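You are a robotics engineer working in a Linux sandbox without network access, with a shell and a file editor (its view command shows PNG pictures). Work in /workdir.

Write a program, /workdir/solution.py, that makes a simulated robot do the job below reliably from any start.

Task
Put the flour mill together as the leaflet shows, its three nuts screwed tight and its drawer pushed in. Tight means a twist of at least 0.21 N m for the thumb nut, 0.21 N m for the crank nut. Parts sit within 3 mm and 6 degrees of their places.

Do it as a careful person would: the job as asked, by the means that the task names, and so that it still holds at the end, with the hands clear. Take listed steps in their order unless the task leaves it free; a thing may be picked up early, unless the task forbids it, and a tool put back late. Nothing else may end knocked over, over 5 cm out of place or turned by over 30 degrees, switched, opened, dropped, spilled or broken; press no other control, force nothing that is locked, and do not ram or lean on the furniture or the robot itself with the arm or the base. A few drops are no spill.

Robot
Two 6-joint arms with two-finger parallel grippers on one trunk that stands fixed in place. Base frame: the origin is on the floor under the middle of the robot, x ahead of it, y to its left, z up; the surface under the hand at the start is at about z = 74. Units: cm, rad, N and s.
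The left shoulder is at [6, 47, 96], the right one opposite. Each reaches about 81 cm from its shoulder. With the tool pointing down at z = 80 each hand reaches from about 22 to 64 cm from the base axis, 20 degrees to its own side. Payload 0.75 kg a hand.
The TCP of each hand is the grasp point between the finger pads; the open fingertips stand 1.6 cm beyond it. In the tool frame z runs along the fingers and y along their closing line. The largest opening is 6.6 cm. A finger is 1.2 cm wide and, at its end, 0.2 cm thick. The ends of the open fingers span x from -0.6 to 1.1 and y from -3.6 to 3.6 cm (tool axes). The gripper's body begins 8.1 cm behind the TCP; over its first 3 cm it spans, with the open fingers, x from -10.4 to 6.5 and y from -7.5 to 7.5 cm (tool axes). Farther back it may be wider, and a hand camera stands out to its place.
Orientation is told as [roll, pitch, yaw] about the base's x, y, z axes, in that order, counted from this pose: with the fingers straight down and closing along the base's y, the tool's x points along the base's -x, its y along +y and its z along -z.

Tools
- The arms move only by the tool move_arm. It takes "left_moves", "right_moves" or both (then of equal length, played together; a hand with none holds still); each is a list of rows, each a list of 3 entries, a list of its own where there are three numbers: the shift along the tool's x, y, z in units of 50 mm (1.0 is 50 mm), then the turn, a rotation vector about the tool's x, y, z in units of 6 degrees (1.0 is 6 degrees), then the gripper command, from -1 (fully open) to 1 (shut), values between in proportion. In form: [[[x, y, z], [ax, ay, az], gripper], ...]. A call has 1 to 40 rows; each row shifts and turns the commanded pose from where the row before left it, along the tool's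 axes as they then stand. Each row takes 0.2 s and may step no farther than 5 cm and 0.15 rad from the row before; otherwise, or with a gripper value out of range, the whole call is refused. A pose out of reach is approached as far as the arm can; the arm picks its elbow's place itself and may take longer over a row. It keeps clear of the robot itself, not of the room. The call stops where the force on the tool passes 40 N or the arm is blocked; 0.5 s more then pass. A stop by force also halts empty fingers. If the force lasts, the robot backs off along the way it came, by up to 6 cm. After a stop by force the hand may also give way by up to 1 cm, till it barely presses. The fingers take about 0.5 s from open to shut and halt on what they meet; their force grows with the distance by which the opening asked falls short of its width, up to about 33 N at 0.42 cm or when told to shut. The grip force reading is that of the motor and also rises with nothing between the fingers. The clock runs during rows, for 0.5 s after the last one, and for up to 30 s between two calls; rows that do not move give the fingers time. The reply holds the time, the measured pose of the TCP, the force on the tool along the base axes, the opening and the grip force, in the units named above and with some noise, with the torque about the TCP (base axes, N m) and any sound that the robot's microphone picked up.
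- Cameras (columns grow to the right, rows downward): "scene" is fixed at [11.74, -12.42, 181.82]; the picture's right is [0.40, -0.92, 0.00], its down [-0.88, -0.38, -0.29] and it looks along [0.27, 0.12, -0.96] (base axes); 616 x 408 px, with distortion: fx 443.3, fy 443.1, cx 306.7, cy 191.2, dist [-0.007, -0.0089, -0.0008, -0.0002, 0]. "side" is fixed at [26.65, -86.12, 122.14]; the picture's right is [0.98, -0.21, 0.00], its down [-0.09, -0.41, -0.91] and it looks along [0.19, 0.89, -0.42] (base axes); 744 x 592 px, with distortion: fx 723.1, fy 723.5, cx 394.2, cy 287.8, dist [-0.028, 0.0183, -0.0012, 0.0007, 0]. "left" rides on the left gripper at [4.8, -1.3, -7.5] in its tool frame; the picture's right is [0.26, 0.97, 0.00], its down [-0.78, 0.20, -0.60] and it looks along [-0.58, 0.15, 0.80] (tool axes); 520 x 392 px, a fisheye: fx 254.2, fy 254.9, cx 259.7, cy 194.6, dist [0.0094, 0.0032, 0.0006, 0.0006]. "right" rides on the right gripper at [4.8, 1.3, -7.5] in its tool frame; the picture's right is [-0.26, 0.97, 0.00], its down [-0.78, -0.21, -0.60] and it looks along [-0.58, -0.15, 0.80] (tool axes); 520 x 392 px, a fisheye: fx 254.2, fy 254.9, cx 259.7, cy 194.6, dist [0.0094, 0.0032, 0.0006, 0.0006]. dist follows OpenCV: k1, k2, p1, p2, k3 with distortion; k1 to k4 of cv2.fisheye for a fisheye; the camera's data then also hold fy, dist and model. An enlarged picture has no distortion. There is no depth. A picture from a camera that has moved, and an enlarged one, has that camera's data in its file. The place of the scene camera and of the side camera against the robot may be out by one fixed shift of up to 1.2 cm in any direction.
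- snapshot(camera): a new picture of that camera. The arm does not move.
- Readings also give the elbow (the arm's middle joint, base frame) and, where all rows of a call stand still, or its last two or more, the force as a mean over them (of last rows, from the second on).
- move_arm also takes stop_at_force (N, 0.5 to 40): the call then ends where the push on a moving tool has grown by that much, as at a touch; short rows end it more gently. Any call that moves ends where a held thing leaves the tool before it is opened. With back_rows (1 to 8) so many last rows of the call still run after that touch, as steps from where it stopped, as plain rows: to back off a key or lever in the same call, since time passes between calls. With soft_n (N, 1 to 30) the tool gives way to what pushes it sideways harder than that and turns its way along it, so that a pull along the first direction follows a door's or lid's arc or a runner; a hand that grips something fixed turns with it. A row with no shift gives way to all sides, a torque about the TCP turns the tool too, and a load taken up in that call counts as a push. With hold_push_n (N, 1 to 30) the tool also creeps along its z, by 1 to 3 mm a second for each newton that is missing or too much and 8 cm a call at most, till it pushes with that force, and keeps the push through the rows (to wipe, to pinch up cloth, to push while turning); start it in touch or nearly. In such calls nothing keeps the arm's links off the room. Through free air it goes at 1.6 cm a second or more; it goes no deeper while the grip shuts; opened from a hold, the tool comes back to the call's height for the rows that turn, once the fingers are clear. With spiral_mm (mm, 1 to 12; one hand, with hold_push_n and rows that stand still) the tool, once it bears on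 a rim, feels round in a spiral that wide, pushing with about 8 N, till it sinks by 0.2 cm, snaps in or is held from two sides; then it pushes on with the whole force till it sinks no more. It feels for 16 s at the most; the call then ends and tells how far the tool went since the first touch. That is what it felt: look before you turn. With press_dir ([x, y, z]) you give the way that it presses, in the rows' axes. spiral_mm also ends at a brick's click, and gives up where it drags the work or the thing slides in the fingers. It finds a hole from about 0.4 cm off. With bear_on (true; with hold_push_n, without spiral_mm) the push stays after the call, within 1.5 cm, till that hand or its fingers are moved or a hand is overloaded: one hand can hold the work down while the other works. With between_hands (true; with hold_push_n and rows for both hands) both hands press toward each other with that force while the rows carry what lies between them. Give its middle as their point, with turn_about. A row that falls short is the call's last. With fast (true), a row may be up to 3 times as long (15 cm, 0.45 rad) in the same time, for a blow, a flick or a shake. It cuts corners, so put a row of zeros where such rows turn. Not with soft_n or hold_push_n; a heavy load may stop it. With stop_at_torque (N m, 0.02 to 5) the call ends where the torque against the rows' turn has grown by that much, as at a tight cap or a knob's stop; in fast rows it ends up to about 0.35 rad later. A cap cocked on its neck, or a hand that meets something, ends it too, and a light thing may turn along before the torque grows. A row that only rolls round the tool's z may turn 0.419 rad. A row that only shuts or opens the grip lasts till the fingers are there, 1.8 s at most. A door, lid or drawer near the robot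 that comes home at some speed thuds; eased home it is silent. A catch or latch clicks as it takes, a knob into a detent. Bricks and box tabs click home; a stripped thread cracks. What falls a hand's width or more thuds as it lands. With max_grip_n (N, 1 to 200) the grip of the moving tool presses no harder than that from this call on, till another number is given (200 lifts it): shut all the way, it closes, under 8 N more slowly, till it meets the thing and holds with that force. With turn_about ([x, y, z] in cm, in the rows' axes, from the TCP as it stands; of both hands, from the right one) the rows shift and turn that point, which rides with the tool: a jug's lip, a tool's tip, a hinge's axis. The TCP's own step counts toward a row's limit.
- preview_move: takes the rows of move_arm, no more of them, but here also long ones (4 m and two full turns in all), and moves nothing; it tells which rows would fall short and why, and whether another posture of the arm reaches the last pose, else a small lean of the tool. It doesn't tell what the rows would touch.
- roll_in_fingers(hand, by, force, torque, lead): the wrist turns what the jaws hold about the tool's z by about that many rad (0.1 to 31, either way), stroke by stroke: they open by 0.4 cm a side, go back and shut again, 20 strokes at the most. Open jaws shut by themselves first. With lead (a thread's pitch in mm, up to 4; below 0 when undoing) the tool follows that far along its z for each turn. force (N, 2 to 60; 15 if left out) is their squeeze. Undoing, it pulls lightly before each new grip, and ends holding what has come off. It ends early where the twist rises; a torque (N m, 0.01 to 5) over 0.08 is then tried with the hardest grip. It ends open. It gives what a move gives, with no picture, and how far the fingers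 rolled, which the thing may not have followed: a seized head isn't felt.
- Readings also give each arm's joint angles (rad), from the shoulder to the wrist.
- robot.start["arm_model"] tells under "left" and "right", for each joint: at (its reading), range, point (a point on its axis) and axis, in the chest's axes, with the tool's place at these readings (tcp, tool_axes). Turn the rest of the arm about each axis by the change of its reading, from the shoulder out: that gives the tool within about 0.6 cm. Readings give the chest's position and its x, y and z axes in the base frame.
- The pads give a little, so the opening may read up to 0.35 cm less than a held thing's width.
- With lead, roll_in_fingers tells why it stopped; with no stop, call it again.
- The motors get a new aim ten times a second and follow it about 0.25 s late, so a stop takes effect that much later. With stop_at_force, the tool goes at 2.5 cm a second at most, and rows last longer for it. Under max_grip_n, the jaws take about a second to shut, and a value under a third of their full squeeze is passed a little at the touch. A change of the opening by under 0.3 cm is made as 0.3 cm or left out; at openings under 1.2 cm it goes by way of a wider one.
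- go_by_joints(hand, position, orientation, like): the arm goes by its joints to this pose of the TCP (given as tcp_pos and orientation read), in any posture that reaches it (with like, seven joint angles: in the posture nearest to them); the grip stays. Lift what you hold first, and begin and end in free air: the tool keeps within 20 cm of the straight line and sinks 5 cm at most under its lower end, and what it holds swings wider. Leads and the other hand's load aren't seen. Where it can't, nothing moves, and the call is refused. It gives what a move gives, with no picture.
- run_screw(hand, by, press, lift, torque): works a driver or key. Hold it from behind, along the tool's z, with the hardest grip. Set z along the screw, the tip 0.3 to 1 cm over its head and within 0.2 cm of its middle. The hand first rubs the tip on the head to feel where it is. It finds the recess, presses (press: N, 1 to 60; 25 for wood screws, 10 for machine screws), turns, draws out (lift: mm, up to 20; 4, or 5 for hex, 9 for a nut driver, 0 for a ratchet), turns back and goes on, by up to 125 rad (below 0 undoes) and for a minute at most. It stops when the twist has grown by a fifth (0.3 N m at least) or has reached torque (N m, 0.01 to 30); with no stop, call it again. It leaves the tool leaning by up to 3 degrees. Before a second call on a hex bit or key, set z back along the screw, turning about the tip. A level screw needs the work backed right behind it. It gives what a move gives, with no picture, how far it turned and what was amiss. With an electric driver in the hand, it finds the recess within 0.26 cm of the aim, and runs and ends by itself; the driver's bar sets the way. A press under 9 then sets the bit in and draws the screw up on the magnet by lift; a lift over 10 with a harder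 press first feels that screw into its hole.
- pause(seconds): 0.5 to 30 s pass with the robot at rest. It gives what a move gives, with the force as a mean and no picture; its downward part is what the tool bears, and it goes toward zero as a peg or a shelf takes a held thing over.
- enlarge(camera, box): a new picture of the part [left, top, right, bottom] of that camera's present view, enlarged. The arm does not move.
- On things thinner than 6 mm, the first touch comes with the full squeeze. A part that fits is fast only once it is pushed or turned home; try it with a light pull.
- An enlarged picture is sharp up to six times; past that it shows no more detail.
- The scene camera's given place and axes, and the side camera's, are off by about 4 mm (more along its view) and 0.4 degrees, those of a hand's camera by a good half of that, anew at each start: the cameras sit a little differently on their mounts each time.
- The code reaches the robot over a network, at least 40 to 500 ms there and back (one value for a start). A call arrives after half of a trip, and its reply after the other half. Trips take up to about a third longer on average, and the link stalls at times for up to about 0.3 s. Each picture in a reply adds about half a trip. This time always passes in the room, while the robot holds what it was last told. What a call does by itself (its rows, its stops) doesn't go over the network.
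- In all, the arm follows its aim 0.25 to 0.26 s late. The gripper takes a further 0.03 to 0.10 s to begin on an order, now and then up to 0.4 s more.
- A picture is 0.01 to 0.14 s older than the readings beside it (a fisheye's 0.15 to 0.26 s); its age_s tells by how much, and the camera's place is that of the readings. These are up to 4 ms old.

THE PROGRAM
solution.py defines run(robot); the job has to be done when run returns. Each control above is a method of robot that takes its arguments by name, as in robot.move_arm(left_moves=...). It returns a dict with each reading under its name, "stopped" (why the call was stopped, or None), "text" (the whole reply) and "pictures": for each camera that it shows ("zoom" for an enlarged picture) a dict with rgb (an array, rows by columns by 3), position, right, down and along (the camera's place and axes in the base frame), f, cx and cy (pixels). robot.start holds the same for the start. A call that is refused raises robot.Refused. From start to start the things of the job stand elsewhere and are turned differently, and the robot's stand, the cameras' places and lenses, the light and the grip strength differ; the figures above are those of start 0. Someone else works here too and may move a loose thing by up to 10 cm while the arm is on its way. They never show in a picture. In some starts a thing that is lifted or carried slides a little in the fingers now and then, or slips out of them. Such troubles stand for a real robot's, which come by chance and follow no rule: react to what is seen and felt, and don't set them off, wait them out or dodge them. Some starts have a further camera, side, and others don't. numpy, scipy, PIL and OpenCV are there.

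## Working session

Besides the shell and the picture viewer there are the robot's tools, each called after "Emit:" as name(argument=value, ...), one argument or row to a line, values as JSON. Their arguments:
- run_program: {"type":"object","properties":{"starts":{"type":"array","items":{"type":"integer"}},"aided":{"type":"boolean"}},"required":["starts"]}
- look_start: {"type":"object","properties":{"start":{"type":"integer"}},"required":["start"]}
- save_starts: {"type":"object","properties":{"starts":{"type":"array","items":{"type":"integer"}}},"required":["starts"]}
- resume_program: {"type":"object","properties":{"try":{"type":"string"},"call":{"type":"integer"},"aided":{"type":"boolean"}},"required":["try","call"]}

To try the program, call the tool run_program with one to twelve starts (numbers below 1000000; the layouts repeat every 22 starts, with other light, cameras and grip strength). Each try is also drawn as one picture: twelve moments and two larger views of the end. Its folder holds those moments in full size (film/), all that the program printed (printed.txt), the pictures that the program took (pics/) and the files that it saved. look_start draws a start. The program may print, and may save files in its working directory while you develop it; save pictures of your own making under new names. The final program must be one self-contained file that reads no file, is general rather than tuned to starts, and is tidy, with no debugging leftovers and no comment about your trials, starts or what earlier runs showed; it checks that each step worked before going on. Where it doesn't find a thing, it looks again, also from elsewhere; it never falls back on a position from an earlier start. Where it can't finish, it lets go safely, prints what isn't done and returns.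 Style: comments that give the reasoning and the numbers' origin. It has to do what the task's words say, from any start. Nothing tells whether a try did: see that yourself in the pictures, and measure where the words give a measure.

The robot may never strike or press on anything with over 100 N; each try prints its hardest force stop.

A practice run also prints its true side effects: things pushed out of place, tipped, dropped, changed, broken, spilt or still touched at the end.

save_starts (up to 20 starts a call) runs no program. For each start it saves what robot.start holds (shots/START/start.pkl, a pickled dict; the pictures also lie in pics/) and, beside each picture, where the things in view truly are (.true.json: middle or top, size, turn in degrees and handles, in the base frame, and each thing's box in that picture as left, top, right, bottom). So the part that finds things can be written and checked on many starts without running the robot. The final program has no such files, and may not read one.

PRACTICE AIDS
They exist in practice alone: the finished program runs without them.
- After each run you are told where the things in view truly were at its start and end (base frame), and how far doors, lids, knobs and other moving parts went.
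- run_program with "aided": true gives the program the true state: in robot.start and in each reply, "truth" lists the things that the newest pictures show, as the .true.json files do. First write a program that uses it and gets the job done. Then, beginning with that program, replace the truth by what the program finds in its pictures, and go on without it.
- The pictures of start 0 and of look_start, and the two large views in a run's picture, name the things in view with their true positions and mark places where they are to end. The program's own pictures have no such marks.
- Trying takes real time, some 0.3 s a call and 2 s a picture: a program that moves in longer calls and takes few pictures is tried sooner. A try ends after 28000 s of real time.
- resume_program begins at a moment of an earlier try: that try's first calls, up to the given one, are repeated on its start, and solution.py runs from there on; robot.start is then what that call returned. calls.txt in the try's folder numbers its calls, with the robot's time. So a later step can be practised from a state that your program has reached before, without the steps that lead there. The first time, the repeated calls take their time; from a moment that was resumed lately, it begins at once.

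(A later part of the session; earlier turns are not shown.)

```bash
cd /workdir; cat src/70_paths.py src/75_parts.py src/85_nuts.py
```

```text
# ---------------------------------------------------------------------------
# Keeping clear
# ---------------------------------------------------------------------------

def link_spine(arm, q):
    """Points along forearm and wrist; the links lie within LINK_RADIUS of them."""
    T, points, _ = chain(q)
    return arm.shoulder + np.concatenate([np.linspace(points[2], points[3], 9), [apply(T, (0, 0, -17))]])


LINK_RADIUS = 4.2
BALL = unit([v for v in itertools.product((-1, 0, 1), repeat=3) if any(v)])


def off_shelf(points):
    """Half a centimetre is allowed for the error of its measures."""
    return float(np.hypot(np.maximum(points[:, 0] - SHELF_X, 0), np.maximum(points[:, 2] - SHELF_Z, 0)).min()) - 0.5


def body_cloud(arm, q, gap):
    T = arm.pose_at(q)
    return np.concatenate([apply(T, arm.palm_cloud), apply(T, finger_cloud(round(gap, 1))),
                           (link_spine(arm, q)[:, None] + LINK_RADIUS * BALL).reshape(-1, 3)])


class Space:
    """What one arm must keep clear of, as things stand now."""

    def __init__(self, world, arm, without=(), also=()):
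        self.arm = arm
        clouds = [apply(t.pose, t.cloud) for t in world.things if t.known and t.parent is not arm and t not in without]
        other = world.other(arm)
        if other not in without:
            clouds.append(body_cloud(other, other.q, other.gap))
        self.tree = cKDTree(np.concatenate([*clouds, *also, world.fence, [(0, 0, 0)]]))

    def room(self, points, most=4.0):
        return min(most, float(self.tree.query(points, distance_upper_bound=most)[0].min()))

    def hand_room(self, T, q, gap, load=None, most=4.0, low=0.0):
        """The least distance from the arm, and from its load (points in the tool's axes), to anything.

        Fingertips that are meant to go near what a part stands on are counted as `low` higher.
        """
        body = apply(T, self.arm.palm_cloud)
        fingers = finger_cloud(round(gap, 1))
        rest = apply(T, fingers) + np.outer(np.clip(1 + fingers[:, 2] / 1.5, 0, 1), low * UP)
        if load is not None:
            rest = np.concatenate([rest, apply(T, load)])
        hand, spine = np.concatenate([body, rest]), link_spine(self.arm, q)
        return min(self.room(hand, most), body[:, 2].min() - TABLE, 2 * (rest[:, 2].min() - TABLE) + 0.5, off_shelf(hand),
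                   min(self.room(spine, most + LINK_RADIUS), off_shelf(spine)) - LINK_RADIUS)


def joint_line(a, b):
    """Angles from a to b, in rows that move the tool by 3 cm and 0.13 rad at most."""
    J = joint_slopes((a + b) / 2) @ (b - a)
    n = int(max(norm(J[:3]) / 3.0, norm(J[3:]) / 0.13, np.abs(b - a).max() / 0.13)) + 1
    return list(np.linspace(a, b, n + 1)[1:])


def ways_out(arm, space, T, gap, load):
    """Straight ways up, or back along the fingers and up, that lose no room: (length, list of angles)."""
    first = arm.angles_for(T, 0.15)
    if first is None:
        first = arm.q
    least = space.hand_room(T, first, gap, load)
    ways = [(0.0, [first], least)]
    inward = unit((arm.shoulder - T[:3, 3]) * (1, 1, 0))
    for direction, after in ((UP, UP), (UP, unit(UP + inward)), (-T[:3, 2], UP), (-T[:3, 2], unit(UP + inward))):
        path, here = [first], T
        for k in range(1, 15):
            here = shifted(here, 2.0 * (direction if k <= 3 else after))
            q = arm.angles_for(here, 0.05)
            room = space.hand_room(here, q, gap, load) if q is not None else -1
            if room < min(least - 0.25, 1.5) or room < 0.15:
                break
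            path = path + [q]
            if k % 2 == 0 or k == 1:
                ways.append((2.0 * k, path, room))
    return ways


def route(world, arm, goal):
    """Angles that lead the arm and its load to the goal with room to spare."""
    space = Space(world, arm)
    load = apply(arm.held.local, arm.held.cloud) if arm.held else None
    arm.need(goal)
    outs, ins = (ways_out(arm, space, T, arm.gap, load) for T in (arm.pose, goal))
    pairs = sorted(itertools.product(outs, ins), key=lambda pair: pair[0][0] + pair[1][0])

    def clear(path, least):
        order = sorted(range(len(path)), key=lambda k: abs(k - len(path) / 2) % 4)
        return all(space.hand_room(arm.pose_at(path[k]), path[k], arm.gap, load, least + 0.1) >= least for k in order)

    for least, over in ((2.0, False), (2.0, True), (1.0, False), (1.0, True), (0.4, False)):
        for (_, out, room_a), (_, into, room_b) in pairs:
            if min(room_a, room_b) < least:
                continue
            middle = joint_line(out[-1], into[-1])
            if over:  # by way of a posture that is drawn in and up
                via = (out[-1] + into[-1]) / 2 + (0, -0.5, 0.15, 0, 0, 0)
                middle = joint_line(out[-1], via) + joint_line(via, into[-1])
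            if clear(middle, least):
                return out[1:] + middle + into[-2::-1]
    raise Trouble(f"no clear way for the {arm.side} arm")


def travel(world, arm, goal):
    """Go to a pose in free air; the last stretch is slowed, so that the arm ends as in a short move."""
    path = route(world, arm, goal)
    before = path[-2] if len(path) > 1 else arm.q
    arm.follow(path[:-1] + [before + share * (path[-1] - before) for share in (0.55, 0.85, 1)])


def rest_pose(arm):
    """Drawn in at the arm's own side: clear of the other arm, and of the scene camera's view of the table."""
    return pose((23, 50 * arm.sign, 108), tool_axes(0.2 * arm.sign, 0))


def park(world, *arms):
    for arm in sorted(arms, key=lambda arm: -arm.pose[2, 3]):
        if norm(arm.pose[:3, 3] - rest_pose(arm)[:3, 3]) > 4:
            travel(world, arm, rest_pose(arm))
# ---------------------------------------------------------------------------
# The parts, and how they are held
# ---------------------------------------------------------------------------

def pinches(spot, tilts, headings=range(0, 360, 15)):
    """Holds across a part, the fingers' lowest corner level with `spot`: {name: (tool's pose, toll)}.

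    A tilted hand reaches farther, and its camera sees the part's foot; the best tilt comes first.
    The more it is tilted, the farther ahead the corner goes, or a round part would be squeezed out.
    """
    holds = {}
    for heading, tilt in itertools.product(headings, tilts):
        R = tool_axes(heading * DEG, tilt * DEG)
        corner = apply(flat(*spot, heading * DEG), (tilt / 70 - 0.49, 0, 0))
        holds[heading, tilt] = pose(corner - R @ CORNER, R), 0.15 * tilts.index(tilt)
    return holds


def wall_pinches():
    """The hopper is too wide for the hand: one finger goes inside its funnel, along the wall's slope."""
    holds = {}
    for roll, swing in itertools.product((90, -90), (0, 20, -20)):
        R = tool_axes(0, 35.5 * DEG, roll * DEG) @ rot((0, swing * DEG, 0))
        holds[roll, swing] = pose((-3.28, 0, 3.4) - R @ (PAD_X, 0, TIP), R), abs(swing) / 50
    return holds


# fold: in how many turns a part looks the same; width: between the fingers.
Kind = collections.namedtuple("Kind", "mesh fold width holds")
ROUND = 24
KINDS = {
    "base": Kind(base_mesh, 1, 0, {}),
    "board": Kind(board_mesh, 2, 0, {}),
    "leaflet": Kind(leaflet_mesh, 1, 0, {}),
    "bushing": Kind(bushing_mesh, ROUND, 2.6, pinches((0, 0, 1.17), (35, 42, 25, 15), (0,))),
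    "spindle": Kind(spindle_mesh, 4, 1.0, pinches((0, 0, 7.8), (42, 35, 50, 25))),
    "burr": Kind(burr_mesh, 4, 2.4, pinches((0, 0, 2.3), (35, 42, 48))),
    "housing": Kind(housing_mesh, 2, 5.8, pinches((0, 0, 2.6), (42, 35, 48, 25, 12))),
    "hopper": Kind(hopper_mesh, ROUND, 0.5, wall_pinches()),
    "spacer": Kind(spacer_mesh, ROUND, 1.6, pinches((0, 0, 6.1), (42, 35, 50, 25), (0,))),
    "bridge": Kind(bridge_mesh, 2, 3.0, pinches((0, 0, 0.1), (35, 25, 42, 15, 47), (0,))),
    "crank": Kind(crank_mesh, 1, 1.3, pinches((2.3, 0, 1.0), (30, 36, 22, 42, 12, 0), (0, 180))),
    "thumb nut": Kind(thumb_nut_mesh, ROUND, 2.7, pinches((0.05, 0, 0.42), (35, 42, 25, 15), (0,))),
    "crank nut": Kind(crank_nut_mesh, 8, 2.9, pinches((0.05, 0.02, 1.3), (35, 42, 25, 15), (22.5,))),
    "drawer": Kind(drawer_mesh, 1, 5.8, pinches((0, -0.6, 2.9), (35, 30, 25, 42, 12, 0), (90, 270))),
}
HOVER = 6.0      # from this far back along the fingers the hand's camera has a part in the middle of its view


def hand_on(kind, hold):
    """The tool's pose in the axes of a part that it holds."""
    return KINDS[kind].holds[hold][0]


def open_for(kind):
    return min(KINDS[kind].width + 1.5, WIDEST)


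def backed(T, by):
    return T @ pose((0, 0, -by))


def posture(arm, poses):
    """The angles for these poses and their comfort, 0 at best; None if one is out of reach."""
    if max(norm(backed(T, LINKS[2])[:3, 3] - arm.shoulder) for T in poses) > LINKS[:2].sum() + 2:
        return None
    path = []
    for T in poses:
        path.append(arm.angles_for(T))
        if path[-1] is None:
            return None
    q = np.array(path)
    elbow = q[:, 2].min()     # at 0.4 rad it has 1.2 cm of reach to spare
    return -(3 * max(0.0, 0.7 - elbow) + 10 * max(0.0, 0.4 - elbow) + 3 * max(0.0, 0.7 - q[:, 4].min())
             + 0.2 * np.abs(q[:, 3]).max() ** 2 + 0.05 * np.abs(q[:, 5]).max() ** 2), path


def ease(space, poses, gap, found=None):
    """How well the hand fares in these poses: 0 at best, None where it cannot be."""
    found = found or posture(space.arm, poses)
    if not found:
        return None
    room = 2.0
    for T, q in zip(poses, found[1]):
        room = min(room, space.hand_room(T, q, gap, most=2.0, low=1.0))
        if room < 0.45:
            return None
    return found[0] - (2.0 - room) ** 2 / 2


def clear_of(mesh, hands, gap):
    """Those of the holds at which the hand is clear of the rest of the part."""
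    own = cKDTree(mesh.cloud(0.3))
    palm = np.concatenate([palm_mesh(side).cloud(0.8) for side in (1.3, -1.3)])
    return [name for name, (hand, _) in hands.items()
            if all(own.query(apply(hand, cloud), distance_upper_bound=1)[0].min() > room
                   for cloud, room in ((finger_cloud(gap), 0.25), (palm, 0.6)))]


@functools.lru_cache(None)
def holds(kind):
    return clear_of(KINDS[kind].mesh(), KINDS[kind].holds, open_for(kind))


def turns(fold):
    return [k * 2 * math.pi / fold for k in range(fold)]


def options(space, kind, T, clear, fold=None, among=None):
    """For each hold, the best ease of it where the part has the pose T, and the part's turn for that.

    The hand has to come and go along its fingers, and to carry the part along the shift `clear`.
    """
    found = {}
    for hold in holds(kind) if among is None else among:
        (grip, toll), ways = KINDS[kind].holds[hold], []
        for turn in turns(fold or KINDS[kind].fold):
            hand = spun(T, turn) @ grip
            poses = [shifted(hand, clear), hand, backed(hand, HOVER), backed(hand, HOVER / 2), shifted(hand, clear / 2)]
            angles = posture(space.arm, poses)
            if angles:
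                ways.append((angles, poses, turn))
        for angles, poses, turn in sorted(ways, key=lambda way: -way[0][0]):
            if hold in found and found[hold][0] >= angles[0] - toll:     # the rest cannot be better
                break
            worth = ease(space, poses, open_for(kind), angles)
            if worth is not None:
                found[hold] = max(found.get(hold, (-np.inf,)), (worth - toll, turn))
    return found
# ---------------------------------------------------------------------------
# Nuts. The hand cannot stand upright over the mill, which is too far away for
# that; so it stays tilted and swings about the thread's axis, stroke by stroke.
# ---------------------------------------------------------------------------

SWING_STEP = 7.5 * DEG
PITCH = 0.1          # of an M6 thread
Swing = collections.namedtuple("Swing", "merit hand first last")


def best_swing(world, arm, nut, without=(), also=()):
    """The best clockwise stroke, of 45 to 135 degrees, on a nut that sits on its thread; or None."""
    space, n = Space(world, arm, (nut, *without), also), round(2 * math.pi / SWING_STEP)
    axis = world.base.pose @ flat(*nut.local[:3, 3])
    swings = []
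    for hand, toll in KINDS[nut.kind].holds.values():
        eases = [ease(space, [raised(spun(axis, k * SWING_STEP) @ hand, by) for by in (0, -0.3)], open_for(nut.kind))
                 for k in range(n)]
        for first, length in itertools.product(range(n), range(6, 19)):
            run = [eases[(first - k) % n] for k in range(length + 1)]
            if None not in run:
                swings.append(Swing(2 * math.log(length) + 0.5 * (min(run) + np.mean(run)) - toll,
                                    hand, first * SWING_STEP, (first - length) * SWING_STEP))
    return max(swings, key=lambda swing: swing.merit, default=None)


class Spanner:
    """A hand at work on a nut whose seat is a pose in the base's axes."""

    def __init__(self, world, arm, nut, seat, swing):
        self.world, self.arm, self.nut, self.seat, self.hand = world, arm, nut, seat, swing.hand
        self.opening = open_for(nut.kind)
        # The twist is read about every 33 degrees, so that it is not always at the same spot of the nut's eight sides.
        self.marks = np.linspace(swing.first, swing.last, round((swing.first - swing.last) / (33 * DEG)) + 1)
        self.angle = swing.first
        self.gaps = []

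    @property
    def height(self):
        return self.nut.local[2, 3] - self.seat[2, 3]

    def hand_at(self, angle, by=0.0):
        return self.world.base.pose @ flat(*self.seat[:2, 3], self.nut.local[2, 3] + by, angle) @ self.hand

    def swing(self, goal, by=0.0):
        """Returns the moment about the vertical (N m) at the end. Briskly, because a grip that slips creeps."""
        angles = np.linspace(self.angle, goal, int(abs(goal - self.angle) / 0.13) + 2)[1:]
        self.angle = goal
        self.arm.follow([self.arm.need(self.hand_at(angle, by)) for angle in angles], self.arm.opening > 0)
        return self.arm.reply[self.arm.side + "_moment"][2]

    def look(self):
        """The mill creeps over the table under the side loads of the strokes."""
        world, nut = self.world, self.nut
        world.base.loosen(sigmas((0.04, 0.04, 0), (0, 0, 0.3)))
        nut.loosen(sigmas((0, 0, 0.04), 0))
        world.belief.forget(nut.index[5:], [10 * DEG])
        picture = world.close_up(self.arm.side, nut, border=2.0)
        world.see(picture, world.base, PUSHED)
        if not world.see(picture, nut, (sigmas((0.01, 0.01, 0.3), 0.1),)):
            raise Trouble(f"the {nut.kind} is not seen on its thread")

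    def turn(self, mark):
        """With the nut gripped, go on to the mark; returns the moment there."""
        sunk = min(PITCH * (self.angle - mark) / (2 * math.pi), max(self.height, 0))
        self.nut.local = flat(*self.nut.local[:3, 3] - sunk * UP, mark)
        return self.swing(mark, -0.15)     # bearing down a little starts the thread

    def stroke(self, idle, near):
        """Grip and turn once. Near the seat, add up the signs that the nut is tight; 1 is enough.

        A moment is read to about 0.1 N m, so it takes one of 0.45, or two of 0.33, or three of 0.29.
        From about 0.33 on, the nut's corners force the fingers apart or the nut out of them.
        """
        arm, nut = self.arm, self.nut
        close_in(arm, self.hand_at(self.angle), 0.15)
        shut_on(arm, nut, KINDS[nut.kind].width)
        for mark, bias in list(zip(self.marks[1:], idle))[0 if near else -1:]:
            try:
                moment = self.turn(mark) - bias
            except Trouble:
                if not near or arm.gap > 1.0:     # anything but the nut's slipping out
                    raise
                moment = 0.0
            forced = arm.gap - np.median(self.gaps) if near and self.gaps else 0.0
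            self.gaps.append(arm.gap)
            nut.tightness += 4 * max(0.0, moment - 0.2) + 0.4 * (abs(forced) > 0.07)
            note('   stroke', 'h %.2f gap %.2f twist %.2f tight %.2f' % (self.height, arm.gap, moment, nut.tightness))
            if nut.tightness >= 1 or forced < -0.15:
                return


def screw_down(world, arm, nut, seat, swing):
    """Run the nut down and tighten it, till the fingers feel well over the 0.21 N m that are asked for."""
    spanner = Spanner(world, arm, nut, seat, swing)
    marks = spanner.marks
    arm.grip(spanner.opening)
    travel(world, arm, backed(spanner.hand_at(marks[0]), 3.0))
    survey(world, arm)
    spanner.look()
    arm.follow(arm.line(spanner.hand_at(marks[0]), 0.6))
    # The joints' own friction shows in the moment; a stroke with open fingers tells how much of it.
    idle = [spanner.swing(mark) for mark in marks[1:]]
    note('   swing', arm.side, marks / DEG, 'idle', np.array(idle))
    turned, start = 0.0, spanner.height
    for count in itertools.count():
        spanner.swing(marks[0])
        near = spanner.height < 0.15
        if near or count % 2 == 0:
            spanner.look()
        if turned > (start - max(spanner.height, 0)) / PITCH * 2 * math.pi + 6 * math.pi:
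            raise Trouble(f"the {nut.kind} turns, but does not draw tight")
        turned += marks[0] - marks[-1]
        spanner.stroke(idle, near)
        if nut.tightness >= 1:
            break
        arm.grip(spanner.opening)
    withdraw(arm, spanner.opening)
    spanner.look()
    if spanner.height > 0.25:
        nut.tightness = 0.0
        raise Trouble(f"the {nut.kind} binds above its seat")


def tighten_thumb_nut(world, nut, seat):
    swings = [(best_swing(world, arm, nut, (world.other(arm),)), arm) for arm in world.arms]
    swing, arm = max(swings, key=lambda pair: pair[0].merit if pair[0] else -np.inf)
    if not swing:
        raise Trouble("no hand can turn the thumb nut")
    park(world, world.other(arm))
    screw_down(world, arm, nut, seat, swing)
```

```bash
cd /workdir; cat src/87_crank.py src/40_shapes.py; cat dev/lib.py dev/sol_part.py dev/sol_whole.py
```

```text
# ---------------------------------------------------------------------------
# The crank by its knob, and the drawer's last push
# ---------------------------------------------------------------------------

KNOB_WIDTH, KNOB_HOLDS = 2.6, pinches((CRANK_ARM, 0, 4.0), (35, 42, 25))


def arc(first, last, step=SWING_STEP):
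    return np.linspace(first, last, int(abs(last - first) / step) + 2)


def crank_at(world, angle):
    return world.base.pose @ flat(0, 0, CRANK_FOOT, angle)


def knob_strokes(world, arm, crank, goal):
    """For each hold on the knob, how far it takes the crank toward the goal: (merit, hand, angles)."""
    space, now = Space(world, arm, without=(crank, world.other(arm))), yaw_of(crank.local)
    short = wrap(goal - now)
    for (hand, toll), whole in itertools.product(KNOB_HOLDS.values(), (short, short - math.copysign(2 * math.pi, short))):
        start = crank_at(world, now) @ hand
        eases, angles = [ease(space, [start, backed(start, HOVER)], KNOB_WIDTH + 1.5)], [now]
        if eases[0] is None:
            continue
        for angle in arc(now, now + whole)[1:]:
            T = crank_at(world, angle) @ hand
            eases.append(ease(space, [T, backed(T, 3.0)], KNOB_WIDTH + 1.5))
            if eases[-1] is None or eases[-1] < -2.5:
                break
            angles.append(angle)
        left = abs(now + whole - angles[-1])
        if len(angles) > 1:
            yield min(eases[:len(angles)]) - toll - 2 * left - 3 * (left > 0.01), hand, angles


def grip_knob(world, arm, crank, hand):
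    park(world, world.other(arm))
    reach_for(world, arm, crank, hand, KNOB_WIDTH + 1.5)
    shut_on(arm, crank, KNOB_WIDTH)


def seat_crank(world, crank, angle, doubt):
    """Till its nut is tight, the crank droops by up to 4 degrees on the square."""
    crank.reset(world.base, flat(0, 0, CRANK_FOOT, angle), sigmas(0.05, (1.0, 3.0, doubt)))


def lead_crank(world, arm, crank, hand, first, last):
    """The burr drags and the arm is soft, so the hand is led on by as much as it stays behind."""
    angles = arc(first, last, 0.1)[1:]
    for _ in range(3):
        arm.follow([arm.need(crank_at(world, angle) @ hand) for angle in angles], free=False)
        x, y, _ = apply(inverse(world.base.pose) @ arm.pose @ inverse(hand), (CRANK_ARM, 0, 4.0))
        behind = wrap(last - math.atan2(y, x))
        note('      behind', behind / DEG)
        if abs(behind) < 1.0 * DEG:
            break
        angles = angles[-1] + np.clip(behind, -0.1, 0.1) * np.array([0.5, 0.9])
    arm.relax()
    world.base.loosen(PUSHED[0] / 3)
    seat_crank(world, crank, last - behind, 2)


def turn_crank(world, crank, goal, within):
    """Swing the crank to this angle in the base's axes; the hand turns with it, so that nothing slips."""
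    for _ in range(6):
        if abs(wrap(goal - yaw_of(crank.local))) < within:
            return
        strokes = [(stroke, arm) for arm in world.arms for stroke in knob_strokes(world, arm, crank, goal)]
        if not strokes:
            break
        (_, hand, angles), arm = max(strokes, key=lambda pair: pair[0][0])
        note('   crank', arm.side, round(angles[0] / DEG), round(angles[-1] / DEG))
        grip_knob(world, arm, crank, hand)
        lead_crank(world, arm, crank, hand, angles[0] + wrap(yaw_of(crank.local) - angles[0]), angles[-1])
        withdraw(arm, KNOB_WIDTH + 1.5)
        survey(world, arm)
        confirm(world, arm, crank)
    raise Trouble("the crank cannot be turned to its place")


def holding_plans(world, nut, holder):
    """How this hand can hold the knob while the other turns the nut: (merit, holder, the crank's angle, hand)."""
    crank, = world.all("crank")
    # The crank lies along the bridge, toward the holder; best where it is also to end.
    angle = 0.0 if apply(inverse(world.base.pose), holder.shoulder)[0] > 0 else math.pi
    arm = world.other(holder)
    space = Space(world, holder, (crank, arm))
    for hand, toll in KNOB_HOLDS.values():
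        # The soft arm gives way by about 2 cm under the nut's twist.
        poses = [crank_at(world, angle - give) @ hand for give in (0, 2 / CRANK_ARM)]
        worth = ease(space, poses + [backed(poses[0], HOVER)], KNOB_WIDTH + 1.5)
        if worth is not None and worth > -1.5:
            clouds = [body_cloud(holder, holder.need(T), KNOB_WIDTH) for T in poses]
            swing = best_swing(world, arm, nut, (crank, holder), clouds + [apply(crank_at(world, angle), crank.cloud)])
            if swing:
                yield swing.merit + worth - toll - 0.3 * angle, holder, angle, hand


def tighten_crank_nut(world, nut, seat):
    """The spindle would turn with the nut, so the other hand holds the crank meanwhile."""
    crank, = world.all("crank")
    plans = [plan for holder in world.arms for plan in holding_plans(world, nut, holder)]
    if not plans:
        raise Trouble("no hand can hold the crank while the other turns its nut")
    _, holder, angle, hand = max(plans, key=lambda plan: plan[0])
    turn_crank(world, crank, angle, 6 * DEG)
    grip_knob(world, holder, crank, hand)
    try:
        lead_crank(world, holder, crank, hand, angle + wrap(yaw_of(crank.local) - angle), angle)
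        arm, given = world.other(holder), holder.need(crank_at(world, angle - 2 / CRANK_ARM) @ hand)
        swing = best_swing(world, arm, nut, also=[body_cloud(holder, given, KNOB_WIDTH)])
        if not swing:
            raise Trouble("there is no room to turn the crank nut")
        screw_down(world, arm, nut, seat, swing)
        park(world, arm)
    finally:
        withdraw(holder, KNOB_WIDTH + 1.5)
        seat_crank(world, crank, yaw_of(crank.local), 6)
    confirm(world, holder, crank)


def push_drawer(world, drawer, seat):
    """Push the drawer home, with a fingertip on its front at either side of the knob."""
    plans = []
    for arm, tilt in itertools.product(world.arms, (42, 35, 48)):
        R = tool_axes(math.pi / 2, tilt * DEG)
        hand = pose((0, -3.81, 2.5) - R @ (FINGER[-1][1], 0, TIP), R)
        poses = [drawer.pose @ shifted(hand, (0, -1.0, 0)), world.base.pose @ seat @ shifted(hand, (0, -0.5, 0))]
        worth = ease(Space(world, arm, without=(drawer, world.other(arm))), poses, 4.0)
        if worth is not None:
            plans.append((worth - 0.1 * norm(arm.pose[:3, 3] - poses[0][:3, 3]), arm, hand))
    if not plans:
        raise Trouble("no hand can push the drawer")
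    _, arm, hand = max(plans, key=lambda plan: plan[0])
    park(world, world.other(arm))
    reach_for(world, arm, drawer, shifted(hand, (0, -1.0, 0)), 4.0)
    inward = world.base.pose[:3, 1]
    for push in (2.0, 5.0, 9.0):     # the mill itself slides at about 15 N
        home = world.base.pose @ seat @ hand
        arm.follow(arm.line(shifted(home, 0.2 * inward), 0.35), False, push * inward, PAD)
        arm.follow(arm.line(shifted(home, -2.0 * inward), 0.6), free=False)
        drawer.reset(world.base, seat, sigmas(0.08, 0.6))
        picture = world.close_up(arm.side, drawer, border=2.0)
        world.see(picture, world.base, PUSHED[:1])
        seen = world.see(picture, drawer, (sigmas((0.4, 0.4, 0.05), 1), sigmas((1.5, 1.5, 0.05), 1)))
        note('   drawer', push, seen, drawer.local[:3, 3] - seat[:3, 3])
        if seen and drawer.local[1, 3] > seat[1, 3] - 0.15:
            return
    raise Trouble("the drawer does not go home")
# ---------------------------------------------------------------------------
# Shapes. The sizes (cm) were measured in enlarged pictures of the kit and of
# the hand. A part's origin is on its axis, at its foot.
# ---------------------------------------------------------------------------

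STUD_X, STUD_TOP, PLATE_TOP = 5.6, 19.0, 6.8
CRANK_ARM, CRANK_FOOT = 9.55, 18.45


def base_mesh():
    """The studs stand on the x axis; the drawer's opening faces -y."""
    mesh = Mesh().prism(rectangle(17, 12.4, 0.4), 0, 1.2, bevel=0.12, creases=False)
    mesh.prism(rectangle(15, 11.2, 0.4), 5.8, PLATE_TOP)
    mesh.prism(rectangle(6.1, 0.8, y=4.8), 1.2, 5.8, edges=False)
    for side in (-1, 1):
        mesh.prism(rectangle(3.96, 10.4, x=side * 5.02), 1.2, 5.8)
        mesh.lathe([(0.3, PLATE_TOP), (0.3, STUD_TOP - 0.2), (0.17, STUD_TOP), (0, STUD_TOP)],
                   side * STUD_X, n=20, creases=False)
        mesh.mark(rectangle(1.75, 0.6, y=side * 1.78), PLATE_TOP)
    return mesh.mark(circle(0.83), PLATE_TOP)


def bushing_mesh():
    return Mesh().lathe([(0.53, 0), (0.745, 0), (0.8, 0.055), (0.8, 1.05), (1.3, 1.05), (1.3, 1.82),
                         (1.22, 1.9), (0.61, 1.9), (0.53, 1.82), (0.53, 0)])


def spindle_mesh():
    mesh = Mesh().lathe([(0, 0), (0.4, 0), (0.5, 0.1), (0.5, 1.8), (1.0, 1.8), (1.0, 2.37), (0, 2.37)], n=24)
    mesh.prism(rectangle(1.1, 1.1), 2.37, 4.8)
    mesh.lathe([(0.495, 4.8), (0.495, 12.6), (0, 12.6)], n=24)
    mesh.prism(rectangle(0.62, 0.62), 12.6, 14.37)
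    return mesh.lathe([(0.29, 14.37), (0.29, 15.3), (0.17, 15.5), (0, 15.5)], n=20, creases=False)


def burr_mesh():
    """The cone's flutes are smoothed over."""
    mesh = Mesh().lathe([(0.7, 0), (1.97, 0), (2.08, 0.4), (1.48, 1.93), (1.2, 2.15)], creases=False)
    return mesh.lathe([(1.21, 2.15), (1.2, 2.15), (1.2, 3.2), (0.7, 3.2)]).mark(rectangle(1.165, 1.165), 3.2)


def housing_mesh():
    middle, end = 2.72, 1.15
    a = math.acos((middle - end) / STUD_X)
    arcs = [(STUD_X, end, np.linspace(-a, a, 9)), (0, middle, np.linspace(a, math.pi - a, 5))]
    half = np.concatenate([np.c_[x + r * np.cos(t), r * np.sin(t)] for x, r, t in arcs])
    flange = np.concatenate([half, -half])
    bore = 2.25 * unit(flange)
    mesh = Mesh().loft([at_height(*level) for level in ((bore, 0), (flange, 0), (flange, 0.76), (bore, 0.76))])
    mesh.lathe([(2.9, 0.76), (2.9, 4.6), (2.28, 4.6), (2.28, 0)], n=40)
    for side in (-1, 1):
        mesh.mark(circle(0.37, side * STUD_X, n=20), 0.76)
    return mesh


def hopper_mesh():
    return Mesh().lathe([(1.85, 0), (2.2, 0), (2.2, 0.68), (2.68, 0.68), (2.68, 2.3), (4.4, 4.7), (4.4, 5.3),
                         (4.15, 5.3), (4.15, 4.8), (1.85, 1.7), (1.85, 0)], n=48)


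def spacer_mesh():
    return Mesh().lathe([(0.35, 0), (0.8, 0), (0.8, 8.8), (0.35, 8.8), (0.35, 0)], n=24)


def bridge_mesh():
    mesh = Mesh().prism(rectangle(13.8, 3, 0.5), 0, 1)
    for x, r in ((-STUD_X, 0.355), (0, 0.83), (STUD_X, 0.355)):
        mesh.mark(circle(r, x, n=24), 1)
    return mesh


def crank_mesh():
    """The hub is at the origin, the knob on the x axis."""
    mesh = Mesh().lathe([(0, 0), (1.08, 0), (1.08, 1.8), (0, 1.8)]).mark(rectangle(0.72, 0.72), 1.8)
    mesh.prism(rectangle(CRANK_ARM - 1.2, 1.3, x=CRANK_ARM / 2 + 0.1), 1.15, 1.69)
    mesh.lathe([(0, 0), (0.875, 0), (0.875, 1.8), (0, 1.8)], CRANK_ARM, n=24)
    return mesh.lathe([(0.65, 1.8), (0.93, 3.04), (1.3, 4.03), (1.3, 5.14), (1.09, 5.41), (0.65, 5.8), (0, 5.8)],
                      CRANK_ARM, n=24, creases=False)


def thumb_nut_mesh():
    return Mesh().lathe([(0.33, 0), (0.77, 0), (0.77, 0.5), (1.4, 0.5), (1.4, 1.42), (1.32, 1.5),
                         (0.41, 1.5), (0.33, 1.42), (0.33, 0)])


def crank_nut_mesh():
    a = np.arange(48) * 2 * math.pi / 48
    star = (1.5 - 0.058 * (1 - np.cos(8 * a)))[:, None] * np.c_[np.cos(a), np.sin(a)]
    mesh = Mesh().lathe([(0, 0), (0.885, 0), (0.885, 1.38)])
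    return mesh.loft([at_height(star * k, z) for k, z in
                      ((0, 1.38), (1, 1.38), (1, 2.4), (0.92, 2.52), (0.35, 2.7), (0, 2.7))], creases=False)


def drawer_mesh():
    """The knob points along -y; the origin is under the middle of the whole length."""
    outer, inner = rectangle(5.8, 9.09, y=1.505), rectangle(4.86, 8.62, y=1.27)
    mesh = Mesh().loft([at_height(*level) for level in
                        ((0 * outer, 0), (outer, 0), (outer, 4.19), (inner, 4.19), (inner, 0.49), (0 * inner, 0.49))])
    mesh.prism(rectangle(6.8, 0.77, y=-3.425), 0, 4.4)
    return mesh.lathe([(0.48, 0), (0.48, 0.9), (1.0, 1.17), (1.0, 2.22), (0, 2.22)], n=24,
                      place=pose((0, -3.81, 2.4), rot((math.pi / 2, 0, 0))))


def board_mesh():
    return Mesh().prism(rectangle(25, 22, 0.4), 0, 2.0, bevel=0.1, creases=False)


def leaflet_mesh():
    """An A3 sheet that faces -y and leans back on its stand."""
    return Mesh().prism(rectangle(42, 29.7), 0, 0.1, place=pose((0, 0, 13.65), rot((60 * DEG, 0, 0))))


# A finger's cross sections: z, least x, greatest x, and its back's distance from half the gap.
FINGER = [(-8.1, -1.86, 1.98, 2.58), (-6.0, -1.82, 1.95, 2.56), (-5.75, -2.35, 2.42, 2.56),
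          (-5.3, -2.58, 2.69, 2.65), (-4.8, -2.42, 2.76, 2.56), (-4.0, -2.13, 2.01, 2.42),
          (-3.0, -1.77, 1.75, 2.19), (-2.0, -1.415, 1.554, 1.748), (1.554, -0.133, 0.847, 0.185)]
TIP, PAD_X, WIDEST = 1.554, 0.33, 6.6
CORNER = (0.847, 0, TIP)           # the corner of the fingertips that is lowest when the hand is tilted


@functools.lru_cache(40)
def finger_mesh(gap, edges_from=-9.0):
    """Both fingers. Their inner faces fall back by 1 in 10 from the tips and have a three-cornered window."""
    mesh = Mesh()
    for side in (1, -1):
        def face(z):
            return side * (gap / 2 - 0.01 + 0.1 * (TIP - max(z, -6.0)))
        rings = []
        for z, a, b, back in FINGER:
            low, high = sorted((face(z), side * (gap / 2 + back)))
            rings.append(at_height(np.array([(b, high), (a, high), (a, low), (b, low)]), z))
        mesh.loft([0 * rings[0] + rings[0].mean(0)] + rings + [0 * rings[-1] + rings[-1].mean(0)], creases=False)
        mesh.lines([(0.236, face(-0.19), -0.19)] * 2, [(-0.408, face(-2), -2), (0.579, face(-2), -2)], (0, -side, 0))
    keep = mesh.edges[:, :2, 2].min(1) > edges_from
    mesh.edges, mesh.crease = mesh.edges[keep], mesh.crease[keep]
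    return mesh


@functools.lru_cache(40)
def finger_cloud(gap):
    return finger_mesh(gap).cloud(0.45)


def block(xs, ys, zs):
    return [(x, y, z) for x in xs for y in ys for z in zs]


# The robot's stand has a shelf under the shoulders: its front edge and its top, measured in the cameras' pictures.
SHELF_X, SHELF_Z = 18.3, 83.4
SHELF = Mesh().hull(block((0, SHELF_X), (-60, 60), (SHELF_Z - 3, SHELF_Z)))


def palm_mesh(camera_y):
    """The rail, the motor, the camera on its stick and the bracket opposite it."""
    return (Mesh().hull(block((-2.6, 2.9), (-7.5, 7.5), (-11, -8.1)))
            .hull(block((-3, 2.5), (-2.6, 2.6), (-20, -11)))
            .hull(block((4.4, 6.6), (camera_y - 1.2, camera_y + 1.2), (-9.3, -6.7)))
            .hull(block((2.9, 4.4), (camera_y - 0.5, camera_y + 0.5), (-9.3, -8.1)))
            .hull(block((-10.6, -6), (-2.4, 2.4), (-14, -8.9)) + block((-3,), (-1.5, 1.5), (-13, -11))))
"""Development: loads src/*.py into one namespace, with logging hooks."""
import glob, os, pickle, sys, time, json
for _f in sorted(glob.glob('/workdir/src/*.py')): exec(compile(open(_f).read(),_f,'exec'))
np.set_printoptions(precision=2,suppress=True,linewidth=200)
cv2.setNumThreads(1)
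NAMES={'flour mill base':'base','bushing':'bushing','spindle':'spindle','cone burr':'burr','burr housing':'housing','hopper':'hopper','spacer':'spacer','bridge bar':'bridge','crank':'crank','thumb nut':'thumb nut','crank nut':'crank nut','flour drawer':'drawer','mill parts board':'board'}
def true_pose(t):
    T=flat(t['centre'][0],t['centre'][1],t['foot_top_z'][0],t['yaw']*DEG)
    if 'leaflet' in t['name'] and 'size' in t: T=T@pose((0,-1.4,0))
    return T@pose((-4.89,0,0)) if t['name']=='crank' else T
def draw(pic,items,gamma=0.6):
    im=np.uint8(255*(pic.rgb/255.)**gamma).copy()
    for px,col in items:
        for x,y in px: cv2.circle(im,(int(round(x*16)),int(round(y*16))),10,col,-1,cv2.LINE_AA,4)
    return im
class Counted:
    """Counts calls, keeps the newest truth."""
    def __init__(s,robot,n=0): s._r=robot; s.n=n; s.start=robot.start; s.Refused=robot.Refused; s.truth={}; s.clock=0
    def __getattr__(s,name):
        if name.startswith('_') or name in('seen','last_truth'): raise AttributeError(name)
        f=getattr(s._r,name)
        def call(**kw):
            s.n+=1; r=f(**kw); s.clock=r.get('clock',s.clock)
            if 'truth' in r: s.last_truth=r['truth']
            return r
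        return call
    def __getstate__(s): return dict(n=s.n,start=None,truth={},clock=s.clock,seen=s.__dict__.get('seen',[]))
LOG=dict(fits=[],pic=None,n=0,robot=None,items=[],text=[])
_fit=fit
def flush():
    if LOG['pic'] is not None and LOG['items']:
        os.makedirs('ov',exist_ok=True); im=draw(LOG['pic'],LOG['items'])
        for k,t in enumerate(LOG['text']): cv2.putText(im,t,(3,12+13*k),0,0.42,(255,0,255),1,cv2.LINE_AA)
        cv2.imwrite('ov/%04d.jpg'%LOG['n'],im[...,::-1])
    LOG['items']=[]; LOG['text']=[]
def prior_key(name): return LOG['n'],name
def fit(picture,mesh,T,prior,screens):
    t0=time.process_time(); m=_fit(picture,mesh,T,prior,screens)
    if LOG['robot'] is None: return m
    if picture is not LOG['pic']: flush(); LOG['pic']=picture; LOG['n']=LOG['robot'].n
    name=getattr(mesh,'name','fingers')
    if m is None: return m
    T1=T@twist(m.twist); p,d=outline(picture,mesh,T1,screens,5)
    if LOG.get('last')==prior_key(name) and LOG['items'] and m.support<LOG['sup']+0.04 and norm(T[:3,3]-LOG['T'][:3,3])<0.01: return m
    LOG['T']=T
    LOG['items'].append((picture.project(apply(T1,p)),(0,255,0) if m.support>0.3 else (255,0,0)))
    LOG['text'].append('%d %s sup %.2f odd %.1f'%(LOG['n'],name,m.support,m.oddness))
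    print('   fit %d %-9s %s f%4d sup %.2f odd %.1f n %4d d'%(LOG['n'],name,picture.camera.name[:2],picture.f,m.support,m.oddness,m.count),np.r_[m.twist[:3]*10,m.twist[3:]/DEG].round(1),'%.2fs'%(time.process_time()-t0))
    LOG['last']=prior_key(name); LOG['sup']=m.support
    if m.support>0.25 and LOG.get('keep'):
        os.makedirs('fits',exist_ok=True)
        if picture.camera.arm: pickle.dump(dict(name=name,T=T1,prior=prior,screens=None if screens is None else screens.astype(np.float32),pic={k:getattr(picture,k) for k in ('f','fy','centre','model','dist','told')},png=cv2.imencode('.jpg',picture.rgb,[1,97])[1]),open('fits/%04d_%s.pkl'%(LOG['n'],name.replace(' ','')),'wb'))
    return m
import atexit; atexit.register(flush)
def save(world,tag,**more):
    flush(); os.makedirs('state',exist_ok=True); n=world.robot.n
    pickle.dump((world,more),open('state/%04d_%s.pkl'%(n,tag),'wb')); print('== saved',n,tag,'clock',world.robot.clock)
def load(path,robot):
    world,more=pickle.load(open(path,'rb')); r=world.robot; r._r=robot; r.start=robot.start; r.Refused=robot.Refused; LOG['robot']=r
    for a in world.arms: a.take(robot.start) if a.side+'_tcp_pos' in robot.start else None
    return world,more
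def show_truth(world,*things):
    tr=world.robot.snapshot(camera='side' if 'side' in world.cameras else 'scene').get('truth',[])
    for th in things:
        c=apply(th.pose,th.mesh.middle); cand=[t for t in tr if NAMES.get(t['name'])==th.kind]
        if not cand: print('   truth: no',th.kind); continue
        t=min(cand,key=lambda t:norm(c-t['centre'])); print('   truth',th.kind,t['centre'],'yaw',t['yaw'],'tilt',t['tilt'],'| belief',c,'yaw %.1f tilt %.1f'%(yaw_of(th.pose)/DEG,lean_of(th.pose)/DEG))

def note(*args):
    if args and isinstance(args[-1],World):
        w=args[-1]; tell_truth(); print(*args[:-1],'clock',getattr(w.robot,'clock',0),'cpu %.0f'%time.process_time(),flush=True)
        if isinstance(w.robot,Counted): save(w,args[1].replace(' ','_'))
    else: print(*args,flush=True)
_add=World.add
def _named(self,kind,mesh):
    mesh.name=kind; return _add(self,kind,mesh)
World.add=_named
_joined=Mesh.joined
def _j(self,other,T):
    m=_joined(self,other,T); m.name='mill'; return m
Mesh.joined=_j
NAMES['flour mill leaflet']='leaflet'
def truth_find(w,truth=None):
    """Stand-in for find_all."""
    if w.things and all(t.known for t in w.things): return
    if truth is None:
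        park(w,*[a for a in w.arms if not a.held])
        truth=w.robot.snapshot(camera='scene')['truth']
    truth=[t for t in truth if t['name'] in NAMES]
    if not w.things:
        if isinstance(w.robot,Counted): truth+=[t for t in w.robot.start['truth'] if t['name'] in NAMES and t['name'] not in [u['name'] for u in truth]]
        for t in truth: w.add(NAMES[t['name']],KINDS[NAMES[t['name']]].mesh())
        w.base=w.all('base')[0]
        if not w.all('leaflet'):
            b=[t for t in truth if NAMES[t['name']]=='base'][0]; w.add('leaflet',leaflet_mesh())
            truth.append(dict(name='flour mill leaflet',centre=[b['centre'][0]+17,b['centre'][1]-19,0],foot_top_z=[74,0],yaw=-90,tilt=0))
    for th in w.things:
        if th.known: continue
        c=[t for t in truth if NAMES[t['name']]==th.kind and not any(o.known and norm(o.pose[:3,3]-true_pose(t)[:3,3])<1 for o in w.all(th.kind)) and t['foot_top_z'][0]<77]
        if not c or c[0]['tilt']>10: raise Trouble('truth: %s is lost %s'%(th.kind,c))
        th.reset(None,true_pose(c[0]),sigmas((.3,.3,.01),(.05,.05,1.5))); th.known=True
    if w.table is None: w.table=ConvexHull(np.concatenate([apply(t.pose,t.cloud)[:,:2] for t in w.things if t.kind!='leaflet']+[[(w.base.pose[0,3]+dx,w.base.pose[1,3]-60) for dx in (-15,10)]]))
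if 'find_all' not in globals(): find_all=truth_find
def tell_truth():
    r=LOG['robot']
    if r is None or not hasattr(r,'seen'): return
    for t in r.__dict__.get('last_truth',[]):
        if t['name'] in NAMES and not any(u['name']==t['name'] and norm(np.subtract(u['centre'],t['centre']))<0.3 and abs(u['tilt']-t['tilt'])<3 for u in r.seen):
            print('      truth:',t['name'],t['centre'],'yaw',t['yaw'],'tilt',t['tilt'])
    r.seen=[u for u in r.seen if u['name'] not in [t['name'] for t in r.__dict__.get('last_truth',[])]]+r.__dict__.get('last_truth',[])
def _trouble(s,*a):
    Exception.__init__(s,*a); r=LOG['robot']
    if r is not None and 'out of the' not in a[0]: print('!!',a[0],'call',r.n,'clock',r.clock,flush=True); tell_truth()
Trouble.__init__=_trouble
def whole(robot):
    r=Counted(robot); LOG['robot']=r; r.seen=list(robot.start.get('truth',[])); t0=time.process_time()
    logged(r,lambda:lib_run(r))
def logged(r,f):
    import traceback
    out=sys.stdout; sys.stdout=open('log.txt','w',buffering=1); t0=time.process_time()
    try: f()
    except BaseException: traceback.print_exc(file=sys.stdout)
    flush(); print('calls',r.n,'clock',r.clock,'cpu %.0f'%(time.process_time()-t0)); sys.stdout.close(); sys.stdout=out
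    print(*[l[:150] for l in open('log.txt').read().splitlines() if not l.startswith('   fit')][-2:],sep='\n')
lib_run=run
import sys; sys.path.insert(0,'/workdir/dev')
import lib
from lib import *
def secure(self):
    world, thing, kind = self.world, self.thing, self.step.kind
    if kind == "drawer": push_drawer(world, thing, self.seat)
    if kind not in ("spindle", "crank"): world.absorb(thing)
Fitting.secure=secure
lib.turn_crank=lambda *a:None
run=lib.whole
import sys; sys.path.insert(0,'/workdir/dev')
import lib
run=lib.whole
```

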